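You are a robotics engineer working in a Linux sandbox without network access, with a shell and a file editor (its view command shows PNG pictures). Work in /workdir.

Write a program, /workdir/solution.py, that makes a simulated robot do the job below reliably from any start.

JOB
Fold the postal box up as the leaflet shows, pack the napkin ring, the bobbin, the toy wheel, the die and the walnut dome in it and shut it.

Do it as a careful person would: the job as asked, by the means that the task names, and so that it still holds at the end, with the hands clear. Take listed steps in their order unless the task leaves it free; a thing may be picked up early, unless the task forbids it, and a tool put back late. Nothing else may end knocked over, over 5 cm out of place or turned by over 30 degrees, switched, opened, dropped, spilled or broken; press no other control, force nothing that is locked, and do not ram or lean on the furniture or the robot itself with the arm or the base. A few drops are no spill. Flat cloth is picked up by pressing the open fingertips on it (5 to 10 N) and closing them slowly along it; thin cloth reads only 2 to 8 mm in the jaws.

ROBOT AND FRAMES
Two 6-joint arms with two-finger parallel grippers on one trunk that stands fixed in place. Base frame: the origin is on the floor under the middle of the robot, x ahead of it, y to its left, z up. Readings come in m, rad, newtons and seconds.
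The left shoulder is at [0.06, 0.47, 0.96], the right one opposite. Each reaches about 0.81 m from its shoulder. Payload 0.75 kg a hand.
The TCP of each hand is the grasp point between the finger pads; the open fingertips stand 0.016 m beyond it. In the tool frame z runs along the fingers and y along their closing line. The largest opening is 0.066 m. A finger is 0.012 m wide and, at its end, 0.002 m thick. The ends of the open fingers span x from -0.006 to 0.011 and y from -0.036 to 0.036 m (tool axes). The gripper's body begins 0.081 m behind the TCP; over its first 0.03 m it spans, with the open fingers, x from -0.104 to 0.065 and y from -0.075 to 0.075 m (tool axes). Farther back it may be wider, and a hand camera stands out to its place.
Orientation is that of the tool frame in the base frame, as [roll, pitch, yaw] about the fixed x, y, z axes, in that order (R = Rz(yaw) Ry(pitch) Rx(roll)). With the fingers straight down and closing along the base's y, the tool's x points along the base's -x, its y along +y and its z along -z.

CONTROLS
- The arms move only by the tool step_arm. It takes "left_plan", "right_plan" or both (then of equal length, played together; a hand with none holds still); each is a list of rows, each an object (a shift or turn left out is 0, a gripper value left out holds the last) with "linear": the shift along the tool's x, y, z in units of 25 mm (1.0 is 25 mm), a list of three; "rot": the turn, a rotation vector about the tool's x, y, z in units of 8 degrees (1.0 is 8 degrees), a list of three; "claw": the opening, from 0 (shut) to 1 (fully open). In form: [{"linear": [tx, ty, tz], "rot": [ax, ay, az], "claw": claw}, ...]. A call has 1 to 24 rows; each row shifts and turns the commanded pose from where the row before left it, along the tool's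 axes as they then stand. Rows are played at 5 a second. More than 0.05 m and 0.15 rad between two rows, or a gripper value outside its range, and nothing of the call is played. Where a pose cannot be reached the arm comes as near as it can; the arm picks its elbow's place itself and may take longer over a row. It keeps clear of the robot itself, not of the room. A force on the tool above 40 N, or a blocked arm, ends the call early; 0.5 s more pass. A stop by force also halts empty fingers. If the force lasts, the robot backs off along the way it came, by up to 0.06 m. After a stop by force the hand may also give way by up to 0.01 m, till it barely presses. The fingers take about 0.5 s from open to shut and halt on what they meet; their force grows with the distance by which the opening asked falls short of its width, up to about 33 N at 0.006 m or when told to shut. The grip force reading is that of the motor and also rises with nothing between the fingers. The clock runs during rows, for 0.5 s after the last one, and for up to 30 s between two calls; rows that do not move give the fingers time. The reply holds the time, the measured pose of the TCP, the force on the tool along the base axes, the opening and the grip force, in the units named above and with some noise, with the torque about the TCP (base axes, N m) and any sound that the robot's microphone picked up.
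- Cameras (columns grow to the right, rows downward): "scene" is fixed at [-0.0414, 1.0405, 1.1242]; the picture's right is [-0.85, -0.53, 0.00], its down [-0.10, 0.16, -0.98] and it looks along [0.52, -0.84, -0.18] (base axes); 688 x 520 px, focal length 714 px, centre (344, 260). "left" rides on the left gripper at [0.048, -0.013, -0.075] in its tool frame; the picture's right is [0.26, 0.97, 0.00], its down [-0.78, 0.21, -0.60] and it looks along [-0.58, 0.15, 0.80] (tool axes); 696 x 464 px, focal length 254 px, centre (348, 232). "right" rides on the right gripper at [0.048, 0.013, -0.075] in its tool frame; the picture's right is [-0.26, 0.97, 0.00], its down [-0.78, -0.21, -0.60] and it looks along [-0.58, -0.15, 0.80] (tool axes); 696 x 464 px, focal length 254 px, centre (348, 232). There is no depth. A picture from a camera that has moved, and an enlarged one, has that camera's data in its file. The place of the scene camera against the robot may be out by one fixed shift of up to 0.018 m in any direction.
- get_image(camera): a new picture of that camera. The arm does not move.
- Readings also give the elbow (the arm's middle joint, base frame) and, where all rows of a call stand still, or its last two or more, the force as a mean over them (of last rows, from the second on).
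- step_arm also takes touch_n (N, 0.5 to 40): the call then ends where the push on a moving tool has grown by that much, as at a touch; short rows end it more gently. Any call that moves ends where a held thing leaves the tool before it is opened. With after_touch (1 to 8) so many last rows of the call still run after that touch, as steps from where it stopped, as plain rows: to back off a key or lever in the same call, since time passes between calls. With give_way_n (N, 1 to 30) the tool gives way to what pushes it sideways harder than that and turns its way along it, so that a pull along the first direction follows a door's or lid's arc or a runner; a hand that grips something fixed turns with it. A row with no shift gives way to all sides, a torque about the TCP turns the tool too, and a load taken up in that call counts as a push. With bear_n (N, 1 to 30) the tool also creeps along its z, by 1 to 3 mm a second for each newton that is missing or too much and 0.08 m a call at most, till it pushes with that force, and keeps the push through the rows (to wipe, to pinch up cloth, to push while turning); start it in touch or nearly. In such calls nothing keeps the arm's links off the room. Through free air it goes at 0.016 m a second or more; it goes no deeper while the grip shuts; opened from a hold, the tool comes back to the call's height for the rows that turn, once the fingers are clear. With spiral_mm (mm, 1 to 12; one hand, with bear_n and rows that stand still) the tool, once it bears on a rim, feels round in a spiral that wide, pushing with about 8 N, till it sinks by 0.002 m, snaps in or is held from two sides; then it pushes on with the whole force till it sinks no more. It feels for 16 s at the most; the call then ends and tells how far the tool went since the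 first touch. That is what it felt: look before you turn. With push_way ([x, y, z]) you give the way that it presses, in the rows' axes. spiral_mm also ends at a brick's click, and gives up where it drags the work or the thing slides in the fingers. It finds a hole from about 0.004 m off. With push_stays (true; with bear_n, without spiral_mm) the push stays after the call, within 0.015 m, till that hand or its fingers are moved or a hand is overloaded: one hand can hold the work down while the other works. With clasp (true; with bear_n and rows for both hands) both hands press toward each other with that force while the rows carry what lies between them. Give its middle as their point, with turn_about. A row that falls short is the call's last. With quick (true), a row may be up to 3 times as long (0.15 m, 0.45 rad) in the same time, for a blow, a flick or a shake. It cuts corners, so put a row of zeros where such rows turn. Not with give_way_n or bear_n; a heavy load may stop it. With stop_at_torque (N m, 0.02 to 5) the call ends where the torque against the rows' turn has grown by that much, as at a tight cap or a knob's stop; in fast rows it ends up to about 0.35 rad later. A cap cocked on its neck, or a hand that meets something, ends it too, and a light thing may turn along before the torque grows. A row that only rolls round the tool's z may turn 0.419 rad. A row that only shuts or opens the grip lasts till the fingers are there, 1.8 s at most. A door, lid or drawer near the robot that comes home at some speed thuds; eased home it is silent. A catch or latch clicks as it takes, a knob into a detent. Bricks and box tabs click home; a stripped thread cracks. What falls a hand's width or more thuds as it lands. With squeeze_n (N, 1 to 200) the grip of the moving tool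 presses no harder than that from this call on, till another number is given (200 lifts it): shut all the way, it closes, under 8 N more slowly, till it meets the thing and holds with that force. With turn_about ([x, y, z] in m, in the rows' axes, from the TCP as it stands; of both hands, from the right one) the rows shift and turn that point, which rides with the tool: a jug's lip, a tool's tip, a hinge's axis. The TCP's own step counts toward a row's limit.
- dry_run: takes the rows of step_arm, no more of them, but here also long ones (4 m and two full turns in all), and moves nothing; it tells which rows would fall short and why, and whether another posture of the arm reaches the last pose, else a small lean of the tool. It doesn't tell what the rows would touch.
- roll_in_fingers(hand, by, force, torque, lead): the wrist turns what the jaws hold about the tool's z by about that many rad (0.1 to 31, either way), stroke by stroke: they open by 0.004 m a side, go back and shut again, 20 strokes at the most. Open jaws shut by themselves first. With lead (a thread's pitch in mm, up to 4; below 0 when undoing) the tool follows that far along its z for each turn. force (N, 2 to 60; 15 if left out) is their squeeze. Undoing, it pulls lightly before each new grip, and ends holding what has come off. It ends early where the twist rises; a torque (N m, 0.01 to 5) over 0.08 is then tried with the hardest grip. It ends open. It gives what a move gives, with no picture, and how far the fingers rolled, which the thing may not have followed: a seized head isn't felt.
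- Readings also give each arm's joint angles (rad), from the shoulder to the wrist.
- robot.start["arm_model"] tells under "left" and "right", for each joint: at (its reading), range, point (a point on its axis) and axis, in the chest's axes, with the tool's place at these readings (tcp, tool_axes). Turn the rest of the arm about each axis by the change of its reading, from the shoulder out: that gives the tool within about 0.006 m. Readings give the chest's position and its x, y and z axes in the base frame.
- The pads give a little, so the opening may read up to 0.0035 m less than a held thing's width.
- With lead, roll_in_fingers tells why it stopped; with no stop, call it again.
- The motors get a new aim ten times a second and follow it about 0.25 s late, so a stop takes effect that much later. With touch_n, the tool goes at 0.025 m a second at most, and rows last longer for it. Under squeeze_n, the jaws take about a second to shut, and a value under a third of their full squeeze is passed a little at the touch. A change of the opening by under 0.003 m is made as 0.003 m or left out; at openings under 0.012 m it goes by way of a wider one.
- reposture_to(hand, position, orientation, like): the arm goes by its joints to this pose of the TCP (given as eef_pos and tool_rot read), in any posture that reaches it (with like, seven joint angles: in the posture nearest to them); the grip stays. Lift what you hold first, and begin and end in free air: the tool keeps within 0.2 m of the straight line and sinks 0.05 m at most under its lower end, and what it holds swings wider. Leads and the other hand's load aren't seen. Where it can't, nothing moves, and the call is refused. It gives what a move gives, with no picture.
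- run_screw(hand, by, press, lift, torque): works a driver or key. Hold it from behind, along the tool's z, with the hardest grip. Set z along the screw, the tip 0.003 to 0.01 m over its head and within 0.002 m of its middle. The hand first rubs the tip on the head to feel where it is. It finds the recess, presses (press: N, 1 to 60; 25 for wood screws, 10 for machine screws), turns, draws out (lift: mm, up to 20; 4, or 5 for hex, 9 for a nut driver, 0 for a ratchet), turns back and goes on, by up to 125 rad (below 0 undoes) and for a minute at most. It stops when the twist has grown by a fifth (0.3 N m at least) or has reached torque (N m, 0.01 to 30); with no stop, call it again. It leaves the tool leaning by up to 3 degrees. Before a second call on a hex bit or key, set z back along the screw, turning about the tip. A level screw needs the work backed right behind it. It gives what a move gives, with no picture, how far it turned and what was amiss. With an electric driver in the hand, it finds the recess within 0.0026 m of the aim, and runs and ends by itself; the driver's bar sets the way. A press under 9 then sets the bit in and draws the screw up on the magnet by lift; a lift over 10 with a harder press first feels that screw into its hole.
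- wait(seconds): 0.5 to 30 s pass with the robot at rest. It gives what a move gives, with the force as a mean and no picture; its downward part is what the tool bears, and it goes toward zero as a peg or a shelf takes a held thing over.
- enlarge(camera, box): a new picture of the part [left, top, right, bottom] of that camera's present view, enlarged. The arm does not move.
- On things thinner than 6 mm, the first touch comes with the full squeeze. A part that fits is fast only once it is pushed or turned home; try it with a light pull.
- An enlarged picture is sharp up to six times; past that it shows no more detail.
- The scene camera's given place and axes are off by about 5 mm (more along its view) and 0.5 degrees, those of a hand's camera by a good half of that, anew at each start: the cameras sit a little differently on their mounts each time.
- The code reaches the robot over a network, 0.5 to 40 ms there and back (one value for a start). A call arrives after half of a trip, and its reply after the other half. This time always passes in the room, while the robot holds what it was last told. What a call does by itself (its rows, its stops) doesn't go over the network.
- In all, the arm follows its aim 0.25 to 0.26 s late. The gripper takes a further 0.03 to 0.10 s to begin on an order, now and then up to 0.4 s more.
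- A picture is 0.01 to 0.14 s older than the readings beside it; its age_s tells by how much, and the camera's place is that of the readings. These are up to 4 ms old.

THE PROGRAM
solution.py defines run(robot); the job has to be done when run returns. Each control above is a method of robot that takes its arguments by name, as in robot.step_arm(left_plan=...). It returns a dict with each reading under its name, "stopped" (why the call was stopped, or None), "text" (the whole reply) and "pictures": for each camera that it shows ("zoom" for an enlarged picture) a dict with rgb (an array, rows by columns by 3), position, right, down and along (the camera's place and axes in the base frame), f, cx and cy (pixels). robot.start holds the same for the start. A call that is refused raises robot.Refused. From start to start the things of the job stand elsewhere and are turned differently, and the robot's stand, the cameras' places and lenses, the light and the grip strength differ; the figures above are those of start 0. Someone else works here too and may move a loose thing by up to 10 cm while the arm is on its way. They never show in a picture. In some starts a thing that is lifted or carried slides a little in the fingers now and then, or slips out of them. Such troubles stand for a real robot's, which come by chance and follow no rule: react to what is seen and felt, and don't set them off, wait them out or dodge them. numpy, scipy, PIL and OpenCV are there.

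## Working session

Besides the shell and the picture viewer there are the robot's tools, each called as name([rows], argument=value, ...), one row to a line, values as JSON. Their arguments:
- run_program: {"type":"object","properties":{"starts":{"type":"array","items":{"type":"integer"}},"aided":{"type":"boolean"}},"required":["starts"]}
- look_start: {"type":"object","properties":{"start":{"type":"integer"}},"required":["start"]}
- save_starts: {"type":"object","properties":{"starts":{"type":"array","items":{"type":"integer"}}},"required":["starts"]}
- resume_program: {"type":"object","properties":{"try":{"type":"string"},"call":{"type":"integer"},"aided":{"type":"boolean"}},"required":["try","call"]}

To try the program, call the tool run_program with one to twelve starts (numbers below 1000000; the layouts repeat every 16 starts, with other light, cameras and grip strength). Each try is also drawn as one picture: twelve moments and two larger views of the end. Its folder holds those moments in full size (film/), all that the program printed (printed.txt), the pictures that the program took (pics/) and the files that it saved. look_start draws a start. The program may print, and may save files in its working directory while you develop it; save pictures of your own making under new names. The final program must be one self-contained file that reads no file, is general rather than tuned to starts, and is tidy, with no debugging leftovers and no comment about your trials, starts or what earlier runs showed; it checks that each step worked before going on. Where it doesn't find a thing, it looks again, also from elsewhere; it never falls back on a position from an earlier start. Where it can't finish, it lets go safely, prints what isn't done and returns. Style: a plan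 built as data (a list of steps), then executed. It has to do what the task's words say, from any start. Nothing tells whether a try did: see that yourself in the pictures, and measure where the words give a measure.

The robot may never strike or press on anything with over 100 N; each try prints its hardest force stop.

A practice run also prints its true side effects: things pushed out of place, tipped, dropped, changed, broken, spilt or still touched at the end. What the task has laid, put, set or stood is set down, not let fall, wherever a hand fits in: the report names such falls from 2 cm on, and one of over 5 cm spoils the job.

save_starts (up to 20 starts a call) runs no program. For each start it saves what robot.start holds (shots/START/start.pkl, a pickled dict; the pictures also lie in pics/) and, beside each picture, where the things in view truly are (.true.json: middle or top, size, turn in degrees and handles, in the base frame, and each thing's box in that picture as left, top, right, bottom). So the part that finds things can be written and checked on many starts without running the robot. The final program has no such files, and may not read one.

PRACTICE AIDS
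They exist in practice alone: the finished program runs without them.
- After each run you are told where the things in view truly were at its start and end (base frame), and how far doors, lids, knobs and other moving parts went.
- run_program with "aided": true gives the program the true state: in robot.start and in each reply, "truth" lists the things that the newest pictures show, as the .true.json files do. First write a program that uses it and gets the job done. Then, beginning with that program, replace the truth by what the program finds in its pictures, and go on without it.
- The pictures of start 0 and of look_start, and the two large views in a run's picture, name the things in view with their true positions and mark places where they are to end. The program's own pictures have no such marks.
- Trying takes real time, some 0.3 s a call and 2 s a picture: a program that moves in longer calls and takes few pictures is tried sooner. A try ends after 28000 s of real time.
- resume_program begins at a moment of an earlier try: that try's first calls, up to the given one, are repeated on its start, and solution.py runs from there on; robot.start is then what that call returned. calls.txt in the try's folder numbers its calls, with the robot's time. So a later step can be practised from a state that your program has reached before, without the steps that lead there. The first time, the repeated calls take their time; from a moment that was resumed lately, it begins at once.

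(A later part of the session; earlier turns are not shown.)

```bash
cd /workdir && cat src/f_world.py src/m_run.py
```

```text
# ---------------------------------------------------------------- what the robot knows

LOCAL = np.r_[[0.7 * MM] * 3, [0.2 * DEG] * 3]                  # pose error that changes from place to place
ARM_ERRORS = np.r_[np.array([1.2, 0.6, 0.9, 3.5, 2, 3]) * DEG, [1 * MM] * 3, [2.5 * MM] * 3, LOCAL]
HANDS = ("left", "right")
SIGHT = unit([-0.13, 0, 1])                                     # where a hand camera sees clear of the fingers
ITEMS = {"napkin ring": (42, 28), "bobbin": (34, 32), "toy wheel": (41, 20), "die": (30, 30),
         "walnut dome": (40, 28)}                               # width and height, mm


def arm_covariance(hand):
    """The covariance of an arm's errors. Its joints' offsets turn the hand far more than they shift it."""
    P, J = np.diag(ARM_ERRORS ** 2), forward(hand, np.array([0.7, 0.6, 1.4, 0, 1.1, 0.7]))[2][:3]
    shift = np.c_[J, np.zeros((3, 12))]
    return P - P @ shift.T @ np.linalg.solve(shift @ P @ shift.T + np.eye(3) * (5 * MM) ** 2, shift @ P)


def box_frame(place):
    """Origin and axes of the box frame for a place (x, y, heading), or for many."""
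    x, y, heading = np.moveaxis(np.asarray(place, float), -1, 0)
    c, s, zero = np.cos(heading), np.sin(heading), 0 * x
    B = np.stack([np.stack(row, -1) for row in ((c, -s, zero), (s, c, zero), (zero, zero, zero + 1))], -2)
    return np.stack([x, y, zero + TABLE + HALF], -1), B


def rest_pose(hand):
    return tool_at(np.r_[shoulder(hand)[:2] + (0.22, 0), 1.08], -UP, Y_, 0, OPEN)


def item_solid(name, at, floor=TABLE):
    width, height = np.array(ITEMS[name]) * MM
    radius = width / 2 * (1.35 if name == "die" else 1)
    return block((-radius, -radius, 0), (radius, radius, height), origin=np.r_[at[:2], floor], corner=radius)


def spreads(angles, free, spread):
    """How far each panel may be from where it is believed to be."""
    loose = {NAMES[k] for name in free for k in CARRIED[name]} | {name for name in angles if abs(angles[name]) > 4 * DEG}
    return np.array([spread if name in free else 4 if "ear" in name and PANELS[name]["parent"] in loose else
                     1.2 if name in loose else 0.4 for name in NAMES[1:]]) * DEG


class World:
    """The arms, the box and the things round it; one filter follows the arms' errors and the box's place."""

    def __init__(self, robot):
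        self.robot = robot
        self.x = np.zeros(39)
        self.P = block_diag(*map(arm_covariance, HANDS), np.zeros((3, 3)))
        self.arms = {hand: Arm(robot, hand, self.x[18 * k:18 * k + 18]) for k, hand in enumerate(HANDS)}
        self.arms["left"].other, self.arms["right"].other = self.arms["right"], self.arms["left"]
        self.angles = dict.fromkeys(NAMES[1:], 0.0)
        self.table = None                                       # the top as a solid
        self.fixed = list(ROBOT)                                # solids to keep clear of
        self.items = {}                                         # x, y and turn of each thing that lies on the table
        self.packed = {}                                        # the same of each that lies in the box

    @property
    def place(self):
        return self.x[36:]

    def to_base(self, pose):
        t, B = box_frame(self.place)
        return (t + B @ pose[0], B @ pose[1], *pose[2:])

    def to_box(self, pose):
        t, B = box_frame(self.place)
        return ((pose[0] - t) @ B, B.T @ pose[1], *pose[2:])

    def point_in_box(self, at):
        t, B = box_frame(self.place)
        return (at - t) @ B

    def boxed(self, at):
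        """Whether a place of the table lies between the box's four walls."""
        return self.angles["front wall"] > 60 * DEG and np.abs(self.point_in_box(np.r_[at[:2], 0])[:2]).max() < 0.078

    def disturbed(self, shift=5 * MM, spin=2 * DEG):
        """The box may have moved by about so much."""
        self.P[36:, 36:] += np.diag([shift, shift, spin]) ** 2

    def shift(self, place):
        """The box, and what is in it, has gone to another place."""
        local = {name: self.point_in_box(np.r_[at[:2], 0]) for name, at in self.packed.items()}
        self.place[:] = place
        for name, at in local.items():
            self.packed[name][:2] = self.to_base((at, np.eye(3)))[0][:2]

    def camera(self, hand, pose=None):
        """Where a hand's camera is, or would be at a pose of the tool."""
        arm = self.arms[hand]
        p, R = pose[:2] if pose else arm.pose()
        return p + R @ arm.mount[0], R @ arm.mount[1]

    def picture(self, hand):
        return self.robot.get_image(camera=hand)["pictures"][hand]

    def fit(self, hand, view, angles, free=(), spread=8):
        """Fit the card's silhouette in a hand's picture. Gives the fit and what the filter needs to take it in."""
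        arm, k = self.arms[hand], 18 * HANDS.index(hand)
        keep, arm.travel, near = np.exp(-arm.travel / 0.7), 0.0, slice(k + 12, k + 18)
        self.x[near] *= keep
        self.P[near] *= keep
        self.P[:, near] *= keep
        self.P[near, near] += np.diag(LOCAL ** 2) * (1 - keep ** 2)
        (p, R), (t, B), c = arm.pose(), box_frame(self.place), self.camera(hand)[0]
        H, lever = np.zeros((6, 39)), np.eye(6)
        lever[:3, 3:] = -skew(c - p)
        H[:, k:k + 6], H[:, near] = lever @ forward(hand, arm.q)[2], lever
        H[:3, k + 6:k + 9], H[:3, k + 9:k + 12] = R, np.eye(3)
        H[0, 36] = H[1, 37] = H[5, 38] = -1
        H[:3, 38] = -cross(UP, c - t)
        H = np.vstack([B.T @ H[:3], B.T @ H[3:]])
        prior = np.diag(np.r_[np.zeros(6), spreads(angles, free, spread)] ** 2)
        prior[:6, :6] = S = H @ self.P @ H.T + np.diag([0.2 * MM] * 3 + [0.05 * DEG] * 3) ** 2
        fit = view.fit(*self.to_box(self.camera(hand)), angles, prior)
        return fit and dict(fit, gain=self.P @ H.T @ np.linalg.inv(S), prior=S)

    def take_in(self, fit):
        self.x += fit["gain"] @ fit["x"][:6]
        self.P -= fit["gain"] @ (fit["prior"] - fit["cov"][:6, :6]) @ fit["gain"].T
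        self.angles = fit["angles"]

    # ---- moves in free air

    def obstacles(self, hand, but=None, arms=True, thick=4 * MM):
        """All solids that this arm has to keep clear of; with no thickness given to the card, the box is left out."""
        t, B = box_frame(self.place)
        solids = [(t + B @ c, B @ R, half, 0) for c, R, half, _ in panel_solids(self.angles, thick)]
        solids = self.fixed + (solids + [item_solid(*item) for item in self.packed.items()]) * (thick > 0)
        solids += [item_solid(name, at) for name, at in self.items.items() if name != but]
        return solids + self.other_arm(hand) * arms

    def other_arm(self, hand):
        other = self.arms[hand].other
        links = link_points(other.hand, other.q, *other.pose())
        return [block(at - 0.035, at + 0.035) for at in links] + hand_solids(*other.pose(), other.width)

    def crowded(self, hand, pose):
        """Whether the other arm is in the way of a hand that goes to this pose."""
        return distance(placed(BODY, *pose[:2]), self.other_arm(hand)).min() < 0.05

    def gaps(self, hand, p, R, opening):
        """How far the arm stays from everything at each of these tool poses."""
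        solids = self.obstacles(hand)
        pts = np.concatenate([placed(BODY, p, R), fingers_at(p, R, opening)], -2)
        links = link_points(hand, np.nan_to_num(self.arms[hand].joints_for(p, R)), p, R)
        return np.minimum(np.minimum(distance(pts, solids), pts[..., 2] - TABLE).min(-1),
                          distance(links, solids).min(-1) - 0.035)

    def travel(self, hand, pose):
        """Bring a hand to a pose (p, R, opening) of the base frame, over whatever stands between."""
        arm = self.arms[hand]
        start, end = arm.goal, arm.joints_for(*pose[:2])
        if np.isnan(end).any():
            raise Failed(f"out of the {hand} arm's reach")
        best = None
        for up in (0, 0.12, 0.25, 0.4, 0.6, 0.85):
            for back in (0, 0.35, 0.7)[:3 if up else 1]:
                lift = up * np.array([0, -1, back, 0, 0.3 * back, 0])
                corners = np.array([start, lifted(start, lift), lifted(end, lift), end])
                qs = np.vstack([np.linspace(a, b, int(np.abs(b - a).max() / 0.06) + 2)
                                for a, b in zip(corners, corners[1:])])
                p, R = (np.array(part) for part in zip(*map(arm.pose, qs)))
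                gaps = self.gaps(hand, p, R, max(arm.width, pose[2]))
                ends = np.min([gaps[k] + 0.3 * np.linalg.norm(p - p[k], axis=1) + 0.015 * np.abs(qs - qs[k]).max(1)
                               for k in (0, -1)], 0)
                short = (np.minimum(ends - 3 * MM, 35 * MM) - gaps).max()
                if best is None or short < best[0] - 2 * MM:
                    best = short, gaps.min() - min(gaps[0], gaps[-1], 0), corners[1:]
            if best[0] <= 0:
                break
        if best[1] < -2 * MM:
            raise Failed(f"the {hand} arm has no free way")
        arm.swing(best[2], pose[2])

    def passage(self, hand, name, start, end, lowest=0.0):
        """Poses that carry a thing between two holds, round the raised lid and no higher than need be, to a least height."""
        arm, solids = self.arms[hand], self.obstacles(hand, name, arms=False)
        (p0, R0), (p1, R1), ups = start, end, np.array([15, 30, 46, 62]) * MM
        spin = wrap(np.arctan2(*(R1 @ R0.T)[1::-1, 0]))
        tip0, tip1, ts = p0 + R0 @ TIP, p1 + R1 @ TIP, np.linspace(0, 1, 25)[:, None]
        side, best = cross(UP, unit(tip1 - tip0 + 1e-6)), (-9, None)
        for bulge, whole in product((0, 0.06, -0.06, 0.12, -0.12, 0.2, -0.2), (0, -np.sign(spin))):
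            tips = tip0 + (tip1 - tip0) * ts + side * bulge * np.sin(np.pi * ts)
            R = box_frame(ts * UP * (spin + 2 * np.pi * whole))[1] @ R0
            p = tips - R @ TIP + ups[:, None, None] * UP
            load = tips * [1, 1, 0] + (TABLE + ups[:, None, None] + 0.034) * UP
            gaps = np.min([distance(placed(BODY, p, R), solids).min(2) - 0.012, distance(load, solids) - 0.034,
                           distance(fingers_at(p, R, ITEMS[name][0] * MM), solids).min(2) - 0.005], 0)
            k = np.minimum(gaps, 0.005).argmax(0)
            k[-1] = max(k[-1], np.searchsorted(ups, lowest))
            k = np.max([np.pad(k, 2, "edge")[n:n + len(k)] for n in range(5)], 0), np.arange(len(k))
            q = arm.joints_for(p[k], R)
            if joint_margin(q) > -0.05 and np.abs(q[-1] - arm.joints_for(p[k][-1], R1)).max() < 0.1:
                score = min(gaps[k].min(), 0.004) - 0.01 * abs(bulge) - 0.002 * abs(whole)
                best = max(best, (score, list(zip(p[k], R))), key=lambda option: option[0])
            if best[0] > 0.003:
                break
        return best[1] if best[0] > -0.012 else None

    def ferry(self, hand, name, start, end, lowest):
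        poses = self.passage(hand, name, start, end, lowest)
        if not poses:
            raise Failed(f"there is no way to carry the {name}")
        self.arms[hand].move(poses[:1], step=8 * MM, rest=0)
        self.arms[hand].move(poses[2::2], step=25 * MM, spin=8 * DEG, free=True)

    def rest(self, hand):
        """Draw an arm back over the robot's deck."""
        if np.linalg.norm(self.arms[hand].pose()[0] - rest_pose(hand)[0]) > 0.03:
            self.travel(hand, rest_pose(hand))

    def vantages(self, hand, target, reach, tilts, lowest=0.0):
        """Tool poses from which a hand's camera sees a point from so far, with how far the joints have to go."""
        arm = self.arms[hand]
        sights = [leaning(tilt * DEG, level(side * DEG)) for tilt in tilts for side in range(0, 360, 30 if tilt else 360)]
        clear = axes(SIGHT, arm.mount[1][:, 0]).T
        R = np.array([axes(sight, level(yaw * DEG)) @ clear for sight in sights for yaw in range(0, 360, 20)])
        p = target - reach * R @ SIGHT - R @ arm.mount[0]
        q = arm.joints_for(p, R)
        far = (np.abs(q - arm.goal) * [1, 1, 1, 0.5, 0.5, 0.5]).max(1)
        i = np.flatnonzero((joint_margin(q[:, None]) > 0.08) & (p[:, 2] > lowest))
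        i = i[self.gaps(hand, p[i], R[i], OPEN) > 0.025] if len(i) else i
        return [((p[k], R[k], OPEN), far[k]) for k in i[np.argsort(far[i])]]

    # ---- looking at the box

    def explain(self, hand, view, free, spread):
        """The better of two fits: from the believed angles, and from those that cover most of the card."""
        fit = self.fit(hand, view, self.angles, free, spread)
        if free and (spread > 5 or not (fit and fit["sound"])):
            camera = (fit["c"], fit["R"]) if fit and fit["sound"] else self.to_box(self.camera(hand))
            angles = view.scan(*camera, fit["angles"] if fit and fit["sound"] else self.angles, list(free))
            other = self.fit(hand, view, angles, free, 8)
            if other and (not fit or (other["sound"], other["cover"] - 150) > (fit["sound"], fit["cover"])):
                return other
        return fit

    def match(self, hand, view, free=(), spread=8, searches=((0.04, 9), (0.14, 45))):
        """Take in what a picture shows of the box, searching for it if need be. Tells whether it was made out."""
        fit, kept = self.explain(hand, view, free, spread), (self.place.copy(), self.P.copy())
        for span, swing in searches:
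            if fit and fit["sound"]:
                break
            score, place = search_box(view, *self.camera(hand), self.angles, kept[0], span, swing)
            if score > 0.25:
                self.shift(place)
                self.disturbed(12 * MM, 4 * DEG)
                fit = self.explain(hand, view, free, spread)
                if not (fit and fit["sound"] and fit["count"] > 70):
                    self.shift(kept[0])
                    fit, self.P = None, kept[1].copy()
        seen(self, hand, fit, free)
        if fit and fit["sound"]:
            self.take_in(fit)
        return bool(fit and fit["sound"])

    def look(self, hand, free=(), held=()):
        """Check and refine the box's place from where the hand is; held are the bodies in its fingers."""
        view, was = View(self.picture(hand)), self.place.copy()
        view.hide(grown(view.drawn(*self.camera(hand), held), 10))
        if not self.match(hand, view, free, 3):
            card, ground = view.cover(*self.to_box(self.camera(hand)), self.angles)
            if ground > 0.2 * card + 1000:
                raise Moved("the box is not where it was")
        if np.linalg.norm((self.place - was) * [1, 1, 0.15]) > 0.022:
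            raise Moved("the box has moved")

    def viewpoints(self, hand, free):
        """Poses to see the box from, first those that tell most about its place and these panels' angles."""
        arm, options, (t, B) = self.arms[hand], [], box_frame(self.place)
        sprung = {**self.angles, "back wall": 45 * DEG, "lid": 25 * DEG}         # a lid that has not stayed shut
        states = [self.angles] + [sprung] * ("lid" in free and bool(self.packed))
        watched = np.isin(EDGE_PANEL, CARRIED[free[-1]] if free else range(8))
        pts = np.vstack([edge_points(angles, watched)[0] for angles in states])
        screens = [((c - t) @ B, B.T @ R, *size) for c, R, *size in self.fixed + self.other_arm(hand)]
        sweep = [block((-0.3, -0.08, 0), (0.1, 0.08, 0.22), B, t)] * ("lid" in free)
        for reach in (0.24, 0.32):
            near = self.vantages(hand, t + B @ pts.mean(0) * 0.8, reach, (0, 18, 36, 52), TABLE + 0.11)
            near = [(pose, far) for pose, far in near if distance(fingers_at(*pose), sweep).min() > 0][:130]
            for pose, far in near[:10] + near[10::3]:
                camera = self.to_box(self.camera(hand, pose))
                options.append((sum(arm.view.doubt(*camera, angles, free, screens) for angles in states) + 0.8 * far, pose))
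        return sorted(options, key=lambda option: option[0])

    def inspect(self, hand, free=()):
        """Measure the box's place and these panels' angles, from elsewhere and with the other hand if need be."""
        tried = []
        for attempt, hand in enumerate([hand, hand, self.arms[hand].other.hand, hand]):
            if attempt:
                self.rest(self.arms[hand].other.hand)
            if attempt == 3:
                self.rest(hand)
                self.search_scene()
            options = [option for option in self.viewpoints(hand, free)
                       if all(np.linalg.norm(option[1][0] - at) > 0.1 for at in tried[-2:] * (attempt < 3))]
            if options:
                self.travel(hand, options[0][1])
                tried.append(options[0][1][0])
                believed = self.angles                          # a view chosen for quite other angles is not trusted
                if measure(self, hand, free, options[0][0]) and (
                        attempt or all(abs(self.angles[name] - believed[name]) < 20 * DEG for name in free)):
                    return
        raise Failed("the box can't be made out")

    def search_scene(self):
        """Find the box anew with the scene camera."""
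        view = View(self.picture("scene"))
        score, place = search_box(view, *stated_camera(view.pic), self.angles, self.place, 0.9, 180)
        if score < 0.2:
            raise Failed("the box is not to be seen")
        self.shift(place)
        self.disturbed(40 * MM, 8 * DEG)


# ---------------------------------------------------------------- the job

def make_plan():
    plan = [Fold(f"{side} side", *angles) for side in ("right", "left") for angles in ((24, 30), (55, 68), (84, 89, True))]
    plan += [Ear(f"{side} {end} ear") for end in ("front", "back") for side in ("right", "left")]
    plan += [Fold("inner wall", 16, 21), Bend("inner wall", 40, 54), Fold("inner wall", 74, 84, True)]
    plan += [Bend("front wall", 13, 21), Lock()]
    plan += [Fold(f"{side} lid wing", *angles) for side in ("right", "left") for angles in ((50, 68), (88, 94, True))]
    plan += [Fold("lid flap", 25, 54, True), Fold("lid flap", 50, 56, True)]
    return plan + [Lift(), Raise(), *map(Pack, ITEMS), Shut(), Home()]


def let_go(world):
    """After a mishap: take the weight off, open the fingers and lift the hands clear, a pinning hand last."""
    for arm in sorted(world.arms.values(), key=lambda arm: abs(arm.width - 4 * MM) < MM):
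        p, R = arm.pose()
        if arm.load or arm.tip()[2] > TABLE + 0.1 and world.gaps(arm.hand, p[None], R[None], arm.width)[0] > 0.01:
            continue
        back = unit(UP - R[:, 2])
        try:
            arm.opening = arm.width if arm.squeeze < 5 else arm.opening
            arm.move([(p + UP * 4 * MM, R)])
            arm.grip(min(OPEN, arm.width + 0.014 * (arm.squeeze > 2)), squeeze_n=200)
            arm.move([(p + back * 0.03, R), (p + back * 0.05 + UP * 0.035, R)], step=12 * MM)
        except (Failed, world.robot.Refused):
            with suppress(Failed, world.robot.Refused):
                arm.grip(min(OPEN, arm.width + 0.014 * (arm.squeeze > 2)), squeeze_n=200)
                arm.swing(arm.q - [0, 0.2, 0, 0, 0, 0])


def take_stock(world, step):
    """Find out anew how the box and the things lie."""
    let_go(world)
    world.disturbed(15 * MM, 6 * DEG)
    near, far = sorted(HANDS, key=lambda hand: np.linalg.norm(world.arms[hand].tip()[:2] - world.place[:2]))
    world.rest(far)
    world.inspect(near, step.panels)
    if world.items:
        find_items(world, list(world.items))


def carry_out(world, planner, steps):
    """Do the first of these steps, and try again till the pictures show it done."""
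    step, tries, unsure = steps[0], 0.0, False
    while unsure or not step.done(world):
        if tries >= step.tries + unsure:
            raise Failed(f"could not {step.what}")
        way = None
        try:
            if unsure:
                take_stock(world, step)
                unsure = False
                continue
            way = planner.prepare(steps)
            if way.role is None:
                world.rest(HANDS[way.hand == "left"])
            step.do(world, way, *[planner] * isinstance(step, Pack))
            tries += 1
        except Exception as trouble:
            print(f"Trying to {step.what}: {trouble}.")
            note_trouble(world, trouble)
            tries, unsure = tries + getattr(trouble, "weight", 1), True
            if way and not isinstance(trouble, Moved):
                planner.distrust(step, way)


def run(robot):
    world, plan = World(robot), make_plan()
    try:
        survey(world)
        planner = Planner(world)
        while plan:
            carry_out(world, planner, plan)
            del plan[0]
        print("The box is folded, packed and shut.")
    except Exception as trouble:
        print(f"Giving up: {trouble}. Not done: {'; '.join(step.what for step in plan)}.")
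        let_go(world)
    for hand in HANDS:
        with suppress(Failed, robot.Refused):
            world.rest(hand)
```

```bash
cd /workdir && cat src/l_plan.py src/h_things.py
```

```text
# ---------------------------------------------------------------- where the box has to lie for each step

ENOUGH = 0.15                                                   # the least score at which a way is taken


def fitness(way, hand, places, world, solids):
    """How well a hand can go a way with the box at each place; 1 is ample room in the joints and all round."""
    t, B = box_frame(places)
    fit = np.full(len(places), -1.0)
    wrists = placed(way.p - 0.2 * way.R[..., 2], t, B) - shoulder(hand)
    i = np.flatnonzero((wrists ** 2).sum(2).max(1) < 0.602 ** 2)
    if len(i):
        p, R = placed(way.p, t[i], B[i]), B[i, None] @ way.R
        q = inverse(hand, p, R)
        fit[i] = np.minimum(joint_margin(q) / 0.12, -distance(placed(way.support, t[i], B[i]), [world.table]).max(1) / 0.012)
        p, R, q, i = (part[fit[i] > 0] for part in (p, R, q, i))
    if len(i):
        gaps = np.minimum(distance(placed(way.outline, t[i], B[i]), solids).min(1),
                          distance(link_points(hand, q, p, R), solids).min((1, 2)) - 0.035)
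        fit[i] = np.minimum(fit[i], gaps / 0.015)
    return np.minimum(fit, 1.3) - way.cost


def best_ways(ways, places, world, solids):
    """For each place the best score, and the numbers of that way and of its hand."""
    front = int(level(world.place[2]) @ (shoulder("right") - shoulder("left")) > 0)
    best, choice, known = np.full(len(places), -1.0), np.zeros((len(places), 2), int), {}
    for k in np.argsort([way.cost for way in ways]):
        way = ways[k]
        if not all(len(suit) for _, suit, _ in way.helpers):
            continue
        for h in {None: (0, 1), "left": (0,), "right": (1,), "front": (front,), "back": (1 - front,)}[way.role]:
            i = np.flatnonzero(best < 1.3 - way.cost)
            score = fitness(way, HANDS[h], places[i], world, solids)
            for n, (holders, suit, _) in enumerate(way.helpers):
                if (h, n) not in known:
                    known[h, n] = np.array([fitness(other, HANDS[1 - h], places, world, solids) for other in holders])
                score = np.minimum(score, known[h, n][suit][:, i].max(0)) + 0.01 * score
            better = score > best[i]
            best[i[better]], choice[i[better]] = score[better], (k, h)
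    return best, choice


def chosen(world, ways, choice):
    """The way with these numbers, and for each task of the other hand the best way that keeps clear of this arm."""
    def score(holder, links):
        fit = fitness(holder, other, world.place[None], world, world.fixed)[0]
        gap = cdist(placed(BODY, holder.p, holder.R).reshape(-1, 3), links.reshape(-1, 3)).min()
        return fit > 0, min(fit, (gap - 0.045) / 0.02 - holder.cost)

    way, other, (t, B) = ways[choice[0]], HANDS[1 - choice[1]], box_frame(world.place)
    way.hand, p, R = HANDS[choice[1]], placed(way.p, t, B), B @ way.R
    links = world.point_in_box(link_points(way.hand, inverse(way.hand, p, R), p, R))
    way.holders = [max((holders[k] for k in suit), key=lambda holder: score(holder, links[during]))
                   for holders, suit, during in way.helpers]
    for holder in way.holders:
        holder.hand = other
    return way


def card_points(angles):
    """Points along the card's cut edges and over its panels, box frame."""
    frames = panel_frames(angles)
    grid = np.array(list(product(np.arange(-320, 180, 30), np.arange(-120, 121, 30)))) * MM
    return np.vstack([edge_points(angles, slice(None, None, 6))[0]] + [
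        grid[inside(PANELS[name]["poly"], grid)] @ R[:, :2].T + t for name, (R, t) in frames.items()])


def lying(stages, places, world):
    """How well the card lies at each place, at all these angles: clear of what stands round it, its base on the table."""
    t, B = box_frame(places)
    over = distance(placed(np.c_[PANELS["base"]["poly"], np.zeros(4)], t, B), [world.table]).max(1)
    pts = np.unique(np.vstack([card_points(angles) for angles in stages]).round(4), axis=0)
    return np.minimum(distance(placed(pts, t, B), world.fixed).min(1) / 0.012, 0.95 - over / 0.07)


def stages_of(step, angles):
    """The card's angles before a step, half way and after it."""
    after = step.result(angles)
    return [angles, {name: (angles[name] + after[name]) / 2 for name in angles}, after]


def low_points(angles, ways=()):
    """Where the card and the hands come as low as the things stand, box frame."""
    pts = np.vstack([card_points(angles), *(way.outline for way in ways)])
    return pts[pts[:, 2] < 0.042]


class Planner:
    """Chooses a place of the box for each step, gets it there, and clears the things out of its way."""

    def __init__(self, world):
        self.world, self.known, self.tables, self.reaches = world, {}, {}, {}
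        self.passed_on, self.failed = set(), []
        centre, axes_of, half, _ = world.table

        def grid(margin, *steps):
            spans = (np.arange(margin - size, size - margin, step) for size, step in zip(half, steps))
            return centre[:2] + np.array(list(product(*spans))) @ axes_of[:2, :2].T

        square = np.arctan2(*axes_of[1::-1, 0])
        square += np.pi * (abs(wrap(square - world.place[2])) > np.pi / 2)
        headings = {round(wrap(square + a * DEG - world.place[2]) / (4 * DEG)) for a in (-20, -10, 0, 10, 20)}
        places = np.array([(*spot, world.place[2] + k * 4 * DEG) for spot in grid(0.05, 0.02, 0.012) for k in headings])
        far = np.array([np.linalg.norm(places[:, :2] - shoulder(hand)[:2], axis=1) for hand in HANDS])
        near = (far.min(0) < 0.7) & (far.max(0) < 0.9)
        self.places = places[near & (lying([dict.fromkeys(NAMES[1:], 90 * DEG)], places, world) > 0.45)]
        spots = grid(0.04, 0.02, 0.02)
        free = distance(np.c_[spots, np.full(len(spots), TABLE + 0.045)], world.fixed) > 0.045
        self.spots = spots[free & (np.linalg.norm(spots - world.place[:2] - 0.25 * level(square)[:2], axis=1) < 0.45)]

    def ways(self, step, angles):
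        key = step, *(round(a / (6 * DEG)) for a in angles.values())
            self.known[key] = step.ways(angles)
            for way in self.known[key]:
                way.cost += sum(0.15 for failed, R in self.failed if failed is step and np.abs(way.R[1] - R).max() < 0.08)

    def distrust(self, step, way):
        """Prefer other ways to one that has failed."""
        self.failed.append((step, way.R[1]))
        self.known, self.tables = ({key: value for key, value in kept.items() if key[0] is not step}
                                   for kept in (self.known, self.tables))

    def scores(self, step, angles, places, slack=0.0):
        """The step's ways, with the best score and the choice among them at each place."""
        ways, lies = self.ways(step, angles), lying(stages_of(step, angles), places, self.world) + slack
        score, choice = np.full(len(lies), -1.0), np.zeros((len(lies), 2), int)
        if isinstance(step, Pack):
            score = step.scores(self.world, ways, angles, places) if step.name in self.world.items else lies
        else:
            score[lies > 0], choice[lies > 0] = best_ways(ways, places[lies > 0], self.world, self.world.fixed)
        return ways, np.minimum(score, lies), choice

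    def room_left(self, ways, choice, angles, places, names):
        """How far the card and the hand stay from each of these things, at each place."""
        t, B = box_frame(places)
        at = np.einsum("kni,nij->nkj", np.array([self.world.items[name] for name in names]).reshape(-1, 1, 3) - t, B)
        gaps = cKDTree(low_points(angles)[:, :2]).query(at[..., :2])[0]
        for k in np.unique(choice[:, 0]):
            pts, i = ways[k].outline[ways[k].outline[:, 2] < 0.042, :2], choice[:, 0] == k
            gaps[i] = np.minimum(gaps[i], cKDTree(pts).query(at[i, :, :2])[0])
        return gaps

    def route(self, steps, stuck=(), drags=0):
        """For each step a place of the box, the way that suits there, the card's angles and the cost."""
        world, places, names = self.world, np.vstack([self.world.place, self.places]), list(self.world.items)
        moved = np.array(list(product((0, 1), repeat=len(names))), bool).reshape(2 ** len(names), -1)
        value = (0.4 * moved.sum(1) ** 2 + moved @ [50 * (name in stuck) for name in names])[:, None]
        apart, spin = cdist(places[:, :2], places[:, :2]), cdist(places[:, 2:], places[:, 2:])
        efforts = np.where(spin <= 1.8 * apart, 0.8 + 2 * apart + spin, 30).astype("f4") * ~np.eye(len(places), dtype=bool)
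        last = np.zeros(1, int)
        angles, stages, stay, loaded = world.angles, [], True, bool(world.packed)
        for step in steps:
            key = step, *(at.tobytes() for at in world.items.values() if isinstance(step, Pack))
            if key not in self.tables:
                self.tables[key] = angles, *self.scores(step, angles, self.places)
            planned, ways, score, choice = self.tables[key]
            here = self.scores(step, planned if stages else angles, places[:1], 0.5) if stay else (ways, [-1], choice[:1])
            score, choice, stay = np.r_[here[1], score], np.vstack([here[2], choice]), here[1][0] > ENOUGH
            i = np.flatnonzero(score >= min(ENOUGH, score.max()))
            cost = np.where(score[i] > ENOUGH, (1.3 - np.minimum(score[i], 1.3)) ** 3, 20)
            gaps = np.vstack([self.room_left(w, choice[k], angles, places[k], names) + slack
                              for w, k, slack in ((here[0], i[i == 0], 0.008), (ways, i[i > 0], 0))])
            moving = efforts[i][:, last] * np.float32(1 + loaded + max(drags - 1, 0) * (not stages))
            before = np.array([(moving + row).argmin(1) for row in value.astype("f4")])
            value = np.take_along_axis(value, before, 1) + moving[np.arange(len(i)), before]
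            value += cost + 40 * (~moved @ (gaps < 0.04).T)
            stages.append((i, before, cost, (here[0], ways), choice, angles))
            angles, last = step.result(angles), i
            if isinstance(step, Pack):
                moved, loaded = moved | (np.array(names) == step.name), True
        (subset, k), route = np.unravel_index(value.argmin(), value.shape), []
        for i, before, cost, ways, choice, angles in stages[::-1]:
            route.insert(0, (places[i[k]], ways[int(i[k] > 0)], choice[i[k]], angles, cost[k]))
            k = before[subset, k]
        return route

    def taken(self, route):
        """The table's ground that the card and the low parts of the hands need along a route."""
        last = self.world.place
        pts = [placed(low_points(self.world.angles), *box_frame(last))]
        for place, ways, choice, angles, _ in route:
            pts.append(placed(low_points(angles, [ways[choice[0]]]), *box_frame(place)))
            between = np.linspace(last, place, int(np.linalg.norm((place - last)[:2]) / 0.03) + 2)[1:-1]
            pts += list(placed(low_points(angles), *box_frame(between)))
            last = place
        return cKDTree(np.vstack(pts)[:, :2])

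    def reach(self, hand, lean):
        """How well a hand, at a lean, can hold a thing on each spot of the bare table."""
        if (hand, lean) not in self.reaches:
            p, R = holding("walnut dome", self.spots, lean, YAWS)
            score = np.minimum(joint_margin(inverse(hand, p, R)[..., None, :]) / 0.12, 1.3)
            i, j = np.nonzero(score > 0)
            score[i, j] = np.minimum(score[i, j], distance(placed(CORNERS, p[i, j], R[j]), self.world.fixed).min(1) / 0.02)
            self.reaches[hand, lean] = score.max(1) - (lean / 75) ** 2
        return self.reaches[hand, lean]

    def free_spots(self, name, ground):
        others = np.array([at[:2] for other, at in self.world.items.items() if other != name] + [(9, 9)])
        return (np.linalg.norm(self.spots[:, None] - others, axis=2).min(1) > 0.068) & (ground.query(self.spots)[0] > 0.048)

    def stand(self, name, merit, onward):
        """Stand a thing on the spot of the highest merit that it can be brought to and taken on from."""
        world, best = self.world, (0, None)
        options, was = picks(world, name), world.items[name]
        can = np.max([np.minimum(score.max(), self.reach(*key)) for key, (score, _) in options.items()] + [0 * merit], 0)
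        merit = np.where((can > 0) & (merit > 0), merit + np.minimum(can, 0.6), 0) - np.linalg.norm(self.spots - was[:2], axis=1)
        for k in np.argsort(-merit)[:40]:
            choice = merit[k] > 0 and best[0] < 0.5 and transport(world, name, options, self.spots[k])
            if choice:
                world.items[name] = np.r_[self.spots[k], choice[4]]
                best = max(best, (min(choice[0], onward()), k), key=lambda option: option[0])
                world.items[name] = was
        return best[1] is not None and carry(world, name, self.spots[best[1]])

    def park(self, name, route, packing):
        """Stand a thing off a route's ground, best where it is handy for packing, or else where the other hand can take it."""
        def easily():
            now = max((score.max() - abs(lean) / 150 for (_, lean), (score, _) in picks(self.world, name).items()), default=0)
            return max(now / 5, min(now, self.scores(packing[0], packing[1][3], packing[1][0][None])[1][0]))

        ground = self.taken(route)
        keys, free = list(product(HANDS, LEANS)), self.free_spots(name, ground)
        handy = np.max([self.reach(*key) - abs(key[1]) / 100 for key in keys], 0) * free
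        if self.stand(name, handy, easily):
            return True
        if name in self.passed_on:
            return False
        self.passed_on.add(name)
        tried = picks(self.world, name)
        onward = np.max([np.minimum(self.reach(*key), np.minimum(self.reach(*key), handy).max())
                         for key in keys if key not in tried] + [0 * handy], 0)
        return self.stand(name, onward * self.free_spots(name, self.taken([])), easily)

    def bring_nearer(self, name, to):
        """Stand a thing where a hand can take it on to a place in the box."""
        def onward():
            return (transport(world, name, picks(world, name), to, floor) or [0])[0]

        world, floor = self.world, TABLE + 2 * HALF
        merit = np.max([np.minimum(self.reach(hand, lean), hold_scores(
            world, hand, name, to, lean, YAWS, ITEMS[name][0] * MM + 0.008, floor).max()) for hand, lean in product(HANDS, LEANS)], 0)
        return self.stand(name, merit * self.free_spots(name, self.taken([])), onward)

    def drag(self, to):
        """Press both fingertips on the card and slide it to a place, or as far that way as a hand can, if any can."""
        world, ways = self.world, []
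        start, walls = world.place.copy(), panel_solids(world.angles, 5 * MM)
        held = [item_solid(name, np.r_[world.point_in_box(np.r_[at[:2], 0])[:2]], HALF) for name, at in world.packed.items()]
        spots = [(u, v) for u in (0, 35, -35) for v in (0, 35, -35)]
        if bend(world.angles, "back wall") < 3:
            spots += [(-180, 0), (-240, 0)]
        for (u, v), yaw, lean, opening in product(spots, range(0, 360, 45), (0, 15, -15, 30, -30, 42, -42), (56, 8)):
            if opening > 8 or held:
                R = axes(-UP, level(yaw * DEG)) @ turn(Y_ * lean * DEG)
                at = np.array([u, v, 1.5 + 4.8 * abs(sin(lean))]) * MM
                pose = at - R @ TIP, R, opening * MM
                tips = [at * [1, 1, 0] + s * R[:, 1] * opening * MM / 2 for s in (1, -1)]
                way = Way([raised(pose, 0.06), pose], (lean / 60) ** 2 + np.hypot(u + 40, v) / 900 + (opening < 56) / 4, tips)
                if way.room(walls, walls + held) > 0:
                    ways.append(way)
        across = world.table[1][:2, 1]
        sideways = np.r_[across * ((to - start)[:2] @ across), 0]
        for corner in (to, start + sideways, to - sideways):
            path = np.linspace(start, corner, 7)
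            lies = lying([world.angles], path, world)
            if lies.min() > min(lies[0], lies[-1], 0.6) - 0.2 and np.linalg.norm((corner - start)[:2]) > 0.01:
                break
        else:
            path = np.linspace(start, to, 7)
        solids = world.fixed + [item_solid(*item) for item in world.items.items()]
        scores = np.array([[np.minimum.accumulate(fitness(way, hand, path, world, solids)) for hand in HANDS] for way in ways])
        if not ways or scores[..., 1].max() <= ENOUGH:
            return False
        merit = np.where(scores > ENOUGH, scores + np.arange(7), -1)[..., 1:]
        k, h, far = np.unravel_index(merit.argmax(), merit.shape)
        self.slide(ways[k], world.arms[HANDS[h]], path[far + 1])
        return True

    def slide(self, way, arm, end):
        world, start = self.world, self.world.place.copy()
        world.rest(HANDS[arm.hand == "left"])
        world.travel(arm.hand, world.to_base(way.pose(0)))
        world.look(arm.hand)
        if np.linalg.norm((world.place - start)[:2]) > 0.025:
            return
        start = world.place.copy()
        pose = world.to_base(way.pose(1))
        arm.move([raised(pose, 10 * MM)], step=12 * MM, free=True)
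        arm.move([pose], step=4 * MM, rest=0)
        arm.bear(pose, 12)
        first, length = arm.tip(), np.linalg.norm((end - start)[:2])
        pull = np.r_[unit((end - start)[:2]), 0] * 4
        for part in np.array_split(np.linspace(start, end, int(length / 0.01) + 5)[1:], int(length / 0.06) + 1):
            arm.press([(t + B @ way.p[1], B @ way.R[1]) for t, B in zip(*box_frame(part))], 12, step=14 * MM, shove=pull)
            note(world, arm, "drag")
        share = (arm.tip() - first)[:2] @ (end - start)[:2] / length ** 2
        p, R = arm.pose()
        arm.move([(p + UP * 0.015, R), (p + UP * 0.08, R, OPEN)], step=15 * MM)
        world.shift(start + (end - start) * np.clip(share, 0, 1.1))
        world.disturbed(4 * MM + 0.05 * length, 3 * DEG)
        world.inspect(arm.hand)

    def prepare(self, steps):
        """Make the first of these steps possible, and give the way to do it."""
        world, stuck, drags = self.world, set(), 0
        for _ in range(16):
            route = self.route(steps, stuck, drags)
            if not drags and (route[0][0] != world.place).any():            # go by the card's angles as they have turned out
                self.tables = {key: table for key, table in self.tables.items()
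                               if key[0] is not steps[0] or table[1] is self.ways(steps[0], world.angles)}
                route = self.route(steps, stuck)
            place, ways, choice, _, cost = route[0]
            report(world, route)
            if cost > 10:
                raise Failed("there is no place for the box where the hands can do this")
            now, moving = self.taken(route[:1]), (place != world.place).any()
            in_way = [name for name, at in world.items.items() if now.query(at[:2])[0] < 0.03 + 0.008 * moving
                      and name not in stuck and (moving or not isinstance(steps[0], Pack))]
            if in_way:
                in_way.sort(key=lambda name: -max((score.max() for score, _ in picks(world, name).values()), default=0))
                packing = {step.name: (step, stage) for step, stage in zip(steps, route) if isinstance(step, Pack)}
                stuck = set() if any(self.park(name, route, packing[name]) for name in in_way) else stuck | set(in_way)
            elif not moving:
                return chosen(world, ways, choice)
            elif self.drag(place):
                drags += 1
            else:
                ways, score, choice = self.scores(steps[0], world.angles, world.place[None], 0.5)
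                if score[0] <= 0:
                    raise Failed("no hand can slide the box")
                return chosen(world, ways, choice[0])
        raise Failed("the box could not be brought into place")


# ---------------------------------------------------------------- finding the things

PROFILES = {"napkin ring": [((16, 0), (19, 0), (21, 9), (21, 19), (19, 28), (16, 28))],     # radius and height, mm
            "bobbin": [((17, 0), (17, 3)), ((11, 0), (11, 32)), ((17, 29), (17, 32))],
            "toy wheel": [((20.5, 0), (20.5, 16)), ((8, 0), (8, 20))],
            "die": [((21, 0), (21, 30))],
            "walnut dome": [((20, 0), (20, 12), (16, 21), (10, 28))]}
LOOKS = {"napkin ring": (-0.6, 0.24, -1.5), "bobbin": (-0.04, 0.57, -0.14), "toy wheel": (0.22, 0.2, -0.1),
         "die": (0.22, 0.16, 0), "walnut dome": (-0.24, 0.3, -0.1)}                         # as Search.looks gives them


def circle(step, start=0.0):
    return np.array([level(start + a * DEG) for a in range(0, 361, step)])


def item_bodies(name, at, floor=TABLE):
    """A thing's convex parts."""
    rim = circle(90, at[2] + np.pi / 4) if name == "die" else circle(20)
    arcs = [rim[k:k + 3] for k in range(0, 18, 2)] if name == "napkin ring" else [rim]
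    return [np.vstack([(arc * radius + UP * height) * MM for radius, height in part]) + np.r_[at[:2], floor]
            for part in PROFILES[name] for arc in arcs]


class Search:
    """A hand's picture, prepared for finding the named things on the table or on the card."""

    def __init__(self, world, hand, view, names, q=None):
        arm, self.world, self.view = world.arms[hand], world, view
        self.camera, corners = world.camera(hand, arm.pose(q)), np.array(list(product((-1, 1), repeat=3)))
        solids = world.fixed + world.other_arm(hand) * (q is None)
        known = [np.maximum(c + corners * half @ R.T, (-9, -9, TABLE)) for c, R, half, _ in solids]
        for name, at in {**world.items, **world.packed}.items():
            known += item_bodies(name, at) * (name not in names)
        card = view.mask(*world.to_box(self.camera), world.angles, 1)
        known = grown(view.drawn(*self.camera, known), 4) | grown(card, 4) & grown(1 - card, 4)
        known |= grown(finger_mask(view, arm, arm.width if q is None else OPEN), 12)
        known[:8] = known[-8:] = known[:, :8] = known[:, -8:] = 1
        foreign, plain = ramp(view.warmth, -0.3, -0.05), (card > known) & (view.warmth > 0.3)
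        if plain.any():
            red = np.log(cv2.GaussianBlur(view.pic["rgb"].astype("f4"), (0, 0), 1.5) + 4) @ np.float32([1, -1.6, 0.6])
            red, pale = red - np.median(red[plain]), np.percentile(view.warmth[plain], 30) - view.warmth
            glow = ramp(view.light / np.median(view.light[plain]), 1.1, 1.3) * ramp(-pale, 0.08, 0.14)
            foreign = np.where(card, np.max([ramp(red, 0.04, 0.08), ramp(pale, 0.05, 0.11), glow], 0), foreign)
        self.evidence = (2 * foreign - 1) * (1 - known)

    def window(self, name, at):
        """The part of the picture round a thing, with the thing's silhouette and a band round it."""
        mask = self.view.drawn(*self.camera, item_bodies(name, at))
        x, y, width, height = cv2.boundingRect(mask)
        band = max(2, (width + height) // 18)
        part = np.s_[max(y - band, 0):y + height + band, max(x - band, 0):x + width + band]
        return part, mask[part] > 0, grown(mask[part], band) > mask[part]

    def score(self, name, at):
        part, mask, band = self.window(name, at)
        return (self.evidence[part][mask].sum() - self.evidence[part][band].sum()) / max(mask.sum() + band.sum(), 60)

    def fit(self, name, at, steps=(6, 3, 1.5, 0.7)):
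        """The place near another where a thing's silhouette fits best, and how well (up to 1)."""
        turns = np.arange(0, 90 if name == "die" else 1, 15) * DEG
        best = max((self.score(name, np.r_[at[:2], yaw]), *at[:2], yaw) for yaw in turns)
        moves = np.diag([MM, MM, 2.5 * DEG])[:2 + (name == "die")]
        for step in steps:
            for _ in range(4):
                best, last = max(best, *((self.score(name, to), *to) for to in best[1:] + step * np.r_[moves, -moves])), best
                if best == last:
                    break
        return best[0], np.array(best[1:])

    def looks(self, name, at):
        """A thing's brightness against the table's, its warmth, and the brightness of its top's middle against the rest."""
        part, mask, band = self.window(name, at)
        light, warmth, known = np.log(self.view.light[part] + 4), self.view.warmth[part], self.evidence[part] != 0
        top = self.view.drawn(*self.camera, [np.r_[at[:2], TABLE + ITEMS[name][1] * MM] + 8 * MM * circle(60)])[part] > 0
        own = np.percentile(light[mask & known], 75)
        return own - np.percentile(light[band], 80), np.median(warmth[mask & known]), np.median(light[top]) - own if top.any() else 0

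    def judge(self, names, near):
        """For each name: how badly it suits the blob at a place, how well its silhouette fits, and where."""
        fits = [(name, *self.fit(name, near, (6, 3, 1.5))) for name in names]
        unlike = [np.subtract(self.looks(name, at), LOOKS[name]) ** 2 @ (12, 70, 4) if score > 0.3 else 9 for name, score, at in fits]
        return [(25 * (1 - score) + min(cost, 9), score, at) for cost, (_, score, at) in zip(unlike, fits)]

    def sightings(self, names):
        """What is made of each blob."""
        plane = on_table(self.view, self.camera[0] - UP * 0.014, self.camera[1], self.evidence)[0]
        free = (distance(GRID, [self.world.table]) < -0.008) & (distance(GRID + UP * 0.014, self.world.fixed) > 0.008)
        for _ in range(len(ITEMS) + 3):
            score, at, _ = best_spot(plane, [(0, shape([circle(20) * 0.02]))], free)
            if score < 0.3:
                break
            free &= np.linalg.norm(GRID[..., :2] - at, axis=2) > 0.03
            yield self.judge(names, at)


def identify(world, names, sightings, least=0.55):
    """Give the things the sightings that suit them best. Gives the names that are left without a good one."""
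    blobs = []
    for best, sighting in sorted(((min(fits, key=lambda fit: fit[0]), fits) for fits in sightings), key=lambda both: both[0][0]):
        if all(np.linalg.norm((best[2] - at)[:2]) > 0.03 for at, _ in blobs):
            blobs.append((best[2], sighting))
    costs = np.array([[fit[0] for fit in sighting] for _, sighting in blobs]).reshape(-1, len(names))
    fits = {names[j]: blobs[i][1][j] for i, j in zip(*linear_sum_assignment(costs))}
    note_items(world, fits)
    world.items.update({name: at for name, (_, score, at) in fits.items() if score > least})
    return [name for name in names if name not in fits or fits[name][1] <= least]


def find_items(world, names, near=None):
    """Look for these things round where they were last seen, or else near a place, and then all over the table."""
    pts = GRID[::8, ::8].reshape(-1, 3)
    pts = pts[(distance(pts, [world.table]) < -0.01) & (distance(pts + UP * 0.02, world.fixed) > 0.01)]
    unseen, sightings, missing = np.ones(len(pts)), [], names
    for attempt, least in enumerate((0.72, 0.66, 0.6, 0.55, 0.5, 0.45, 0.45)):
        last = np.array([world.items.get(name, near)[:2] for name in missing])
        hands = sorted(HANDS, key=lambda hand: np.linalg.norm(shoulder(hand)[:2] - last.mean(0)) + 0.1 * (hand == "left"))
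        hand, apart = hands[attempt % 3 == 2], np.linalg.norm(pts[:, None, :2] - last, axis=2)
        world.rest(world.arms[hand].other.hand)
        worth = unseen * np.exp(-apart / (0.04 + 0.025 * attempt)).sum(1)
        view, shows = overlook(world, hand, pts, worth, 0.28 + 0.02 * attempt, TABLE + 0.13)
        unseen *= 1 - 0.85 * shows
        if view:
            world.match(hand, view, searches=())
            sightings += Search(world, hand, view, names).sightings(names)
        missing = identify(world, names, sightings, least)
        if not missing:
            break
    for name in names:
        if name in world.items and world.boxed(world.items[name]):
            world.packed[name] = world.items.pop(name)
        elif name in missing:
            raise Failed(f"the {name} is not to be seen")


def spot(world, hand, name):
    """Measure a thing's place from close by. If it is gone, or is another thing, find all anew."""
    was, names = world.items[name], list(world.items)
    search = Search(world, hand, View(world.picture(hand)), [name])
    score, at = search.fit(name, was)
    costs = {other: fit[0] for other, fit in zip(names, search.judge(names, at))}
    note_spot(world, name, score, at, costs)
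    if score > 0.55 and costs[name] < min(costs.values()) + 3:
        world.items[name] = at
    else:
        find_items(world, names)
        raise Moved(f"the {name} was not where it had been seen")


def survey(world):
    """Find everything, and with that the errors of both arms."""
    views, names = first_looks(world), list(ITEMS)
    for hand in (views[-1][0], world.arms[views[-1][0]].other.hand, None):
        world.items = {}
        find_room(world, views)
        identify(world, names, [fits for by, q, view in views for fits in Search(world, by, view, names, q).sightings(names)])
        if hand:
            world.rest(world.arms[hand].other.hand)
            world.inspect(hand)
    find_items(world, names, world.to_base((X_ * 0.3, np.eye(3)))[0])
```

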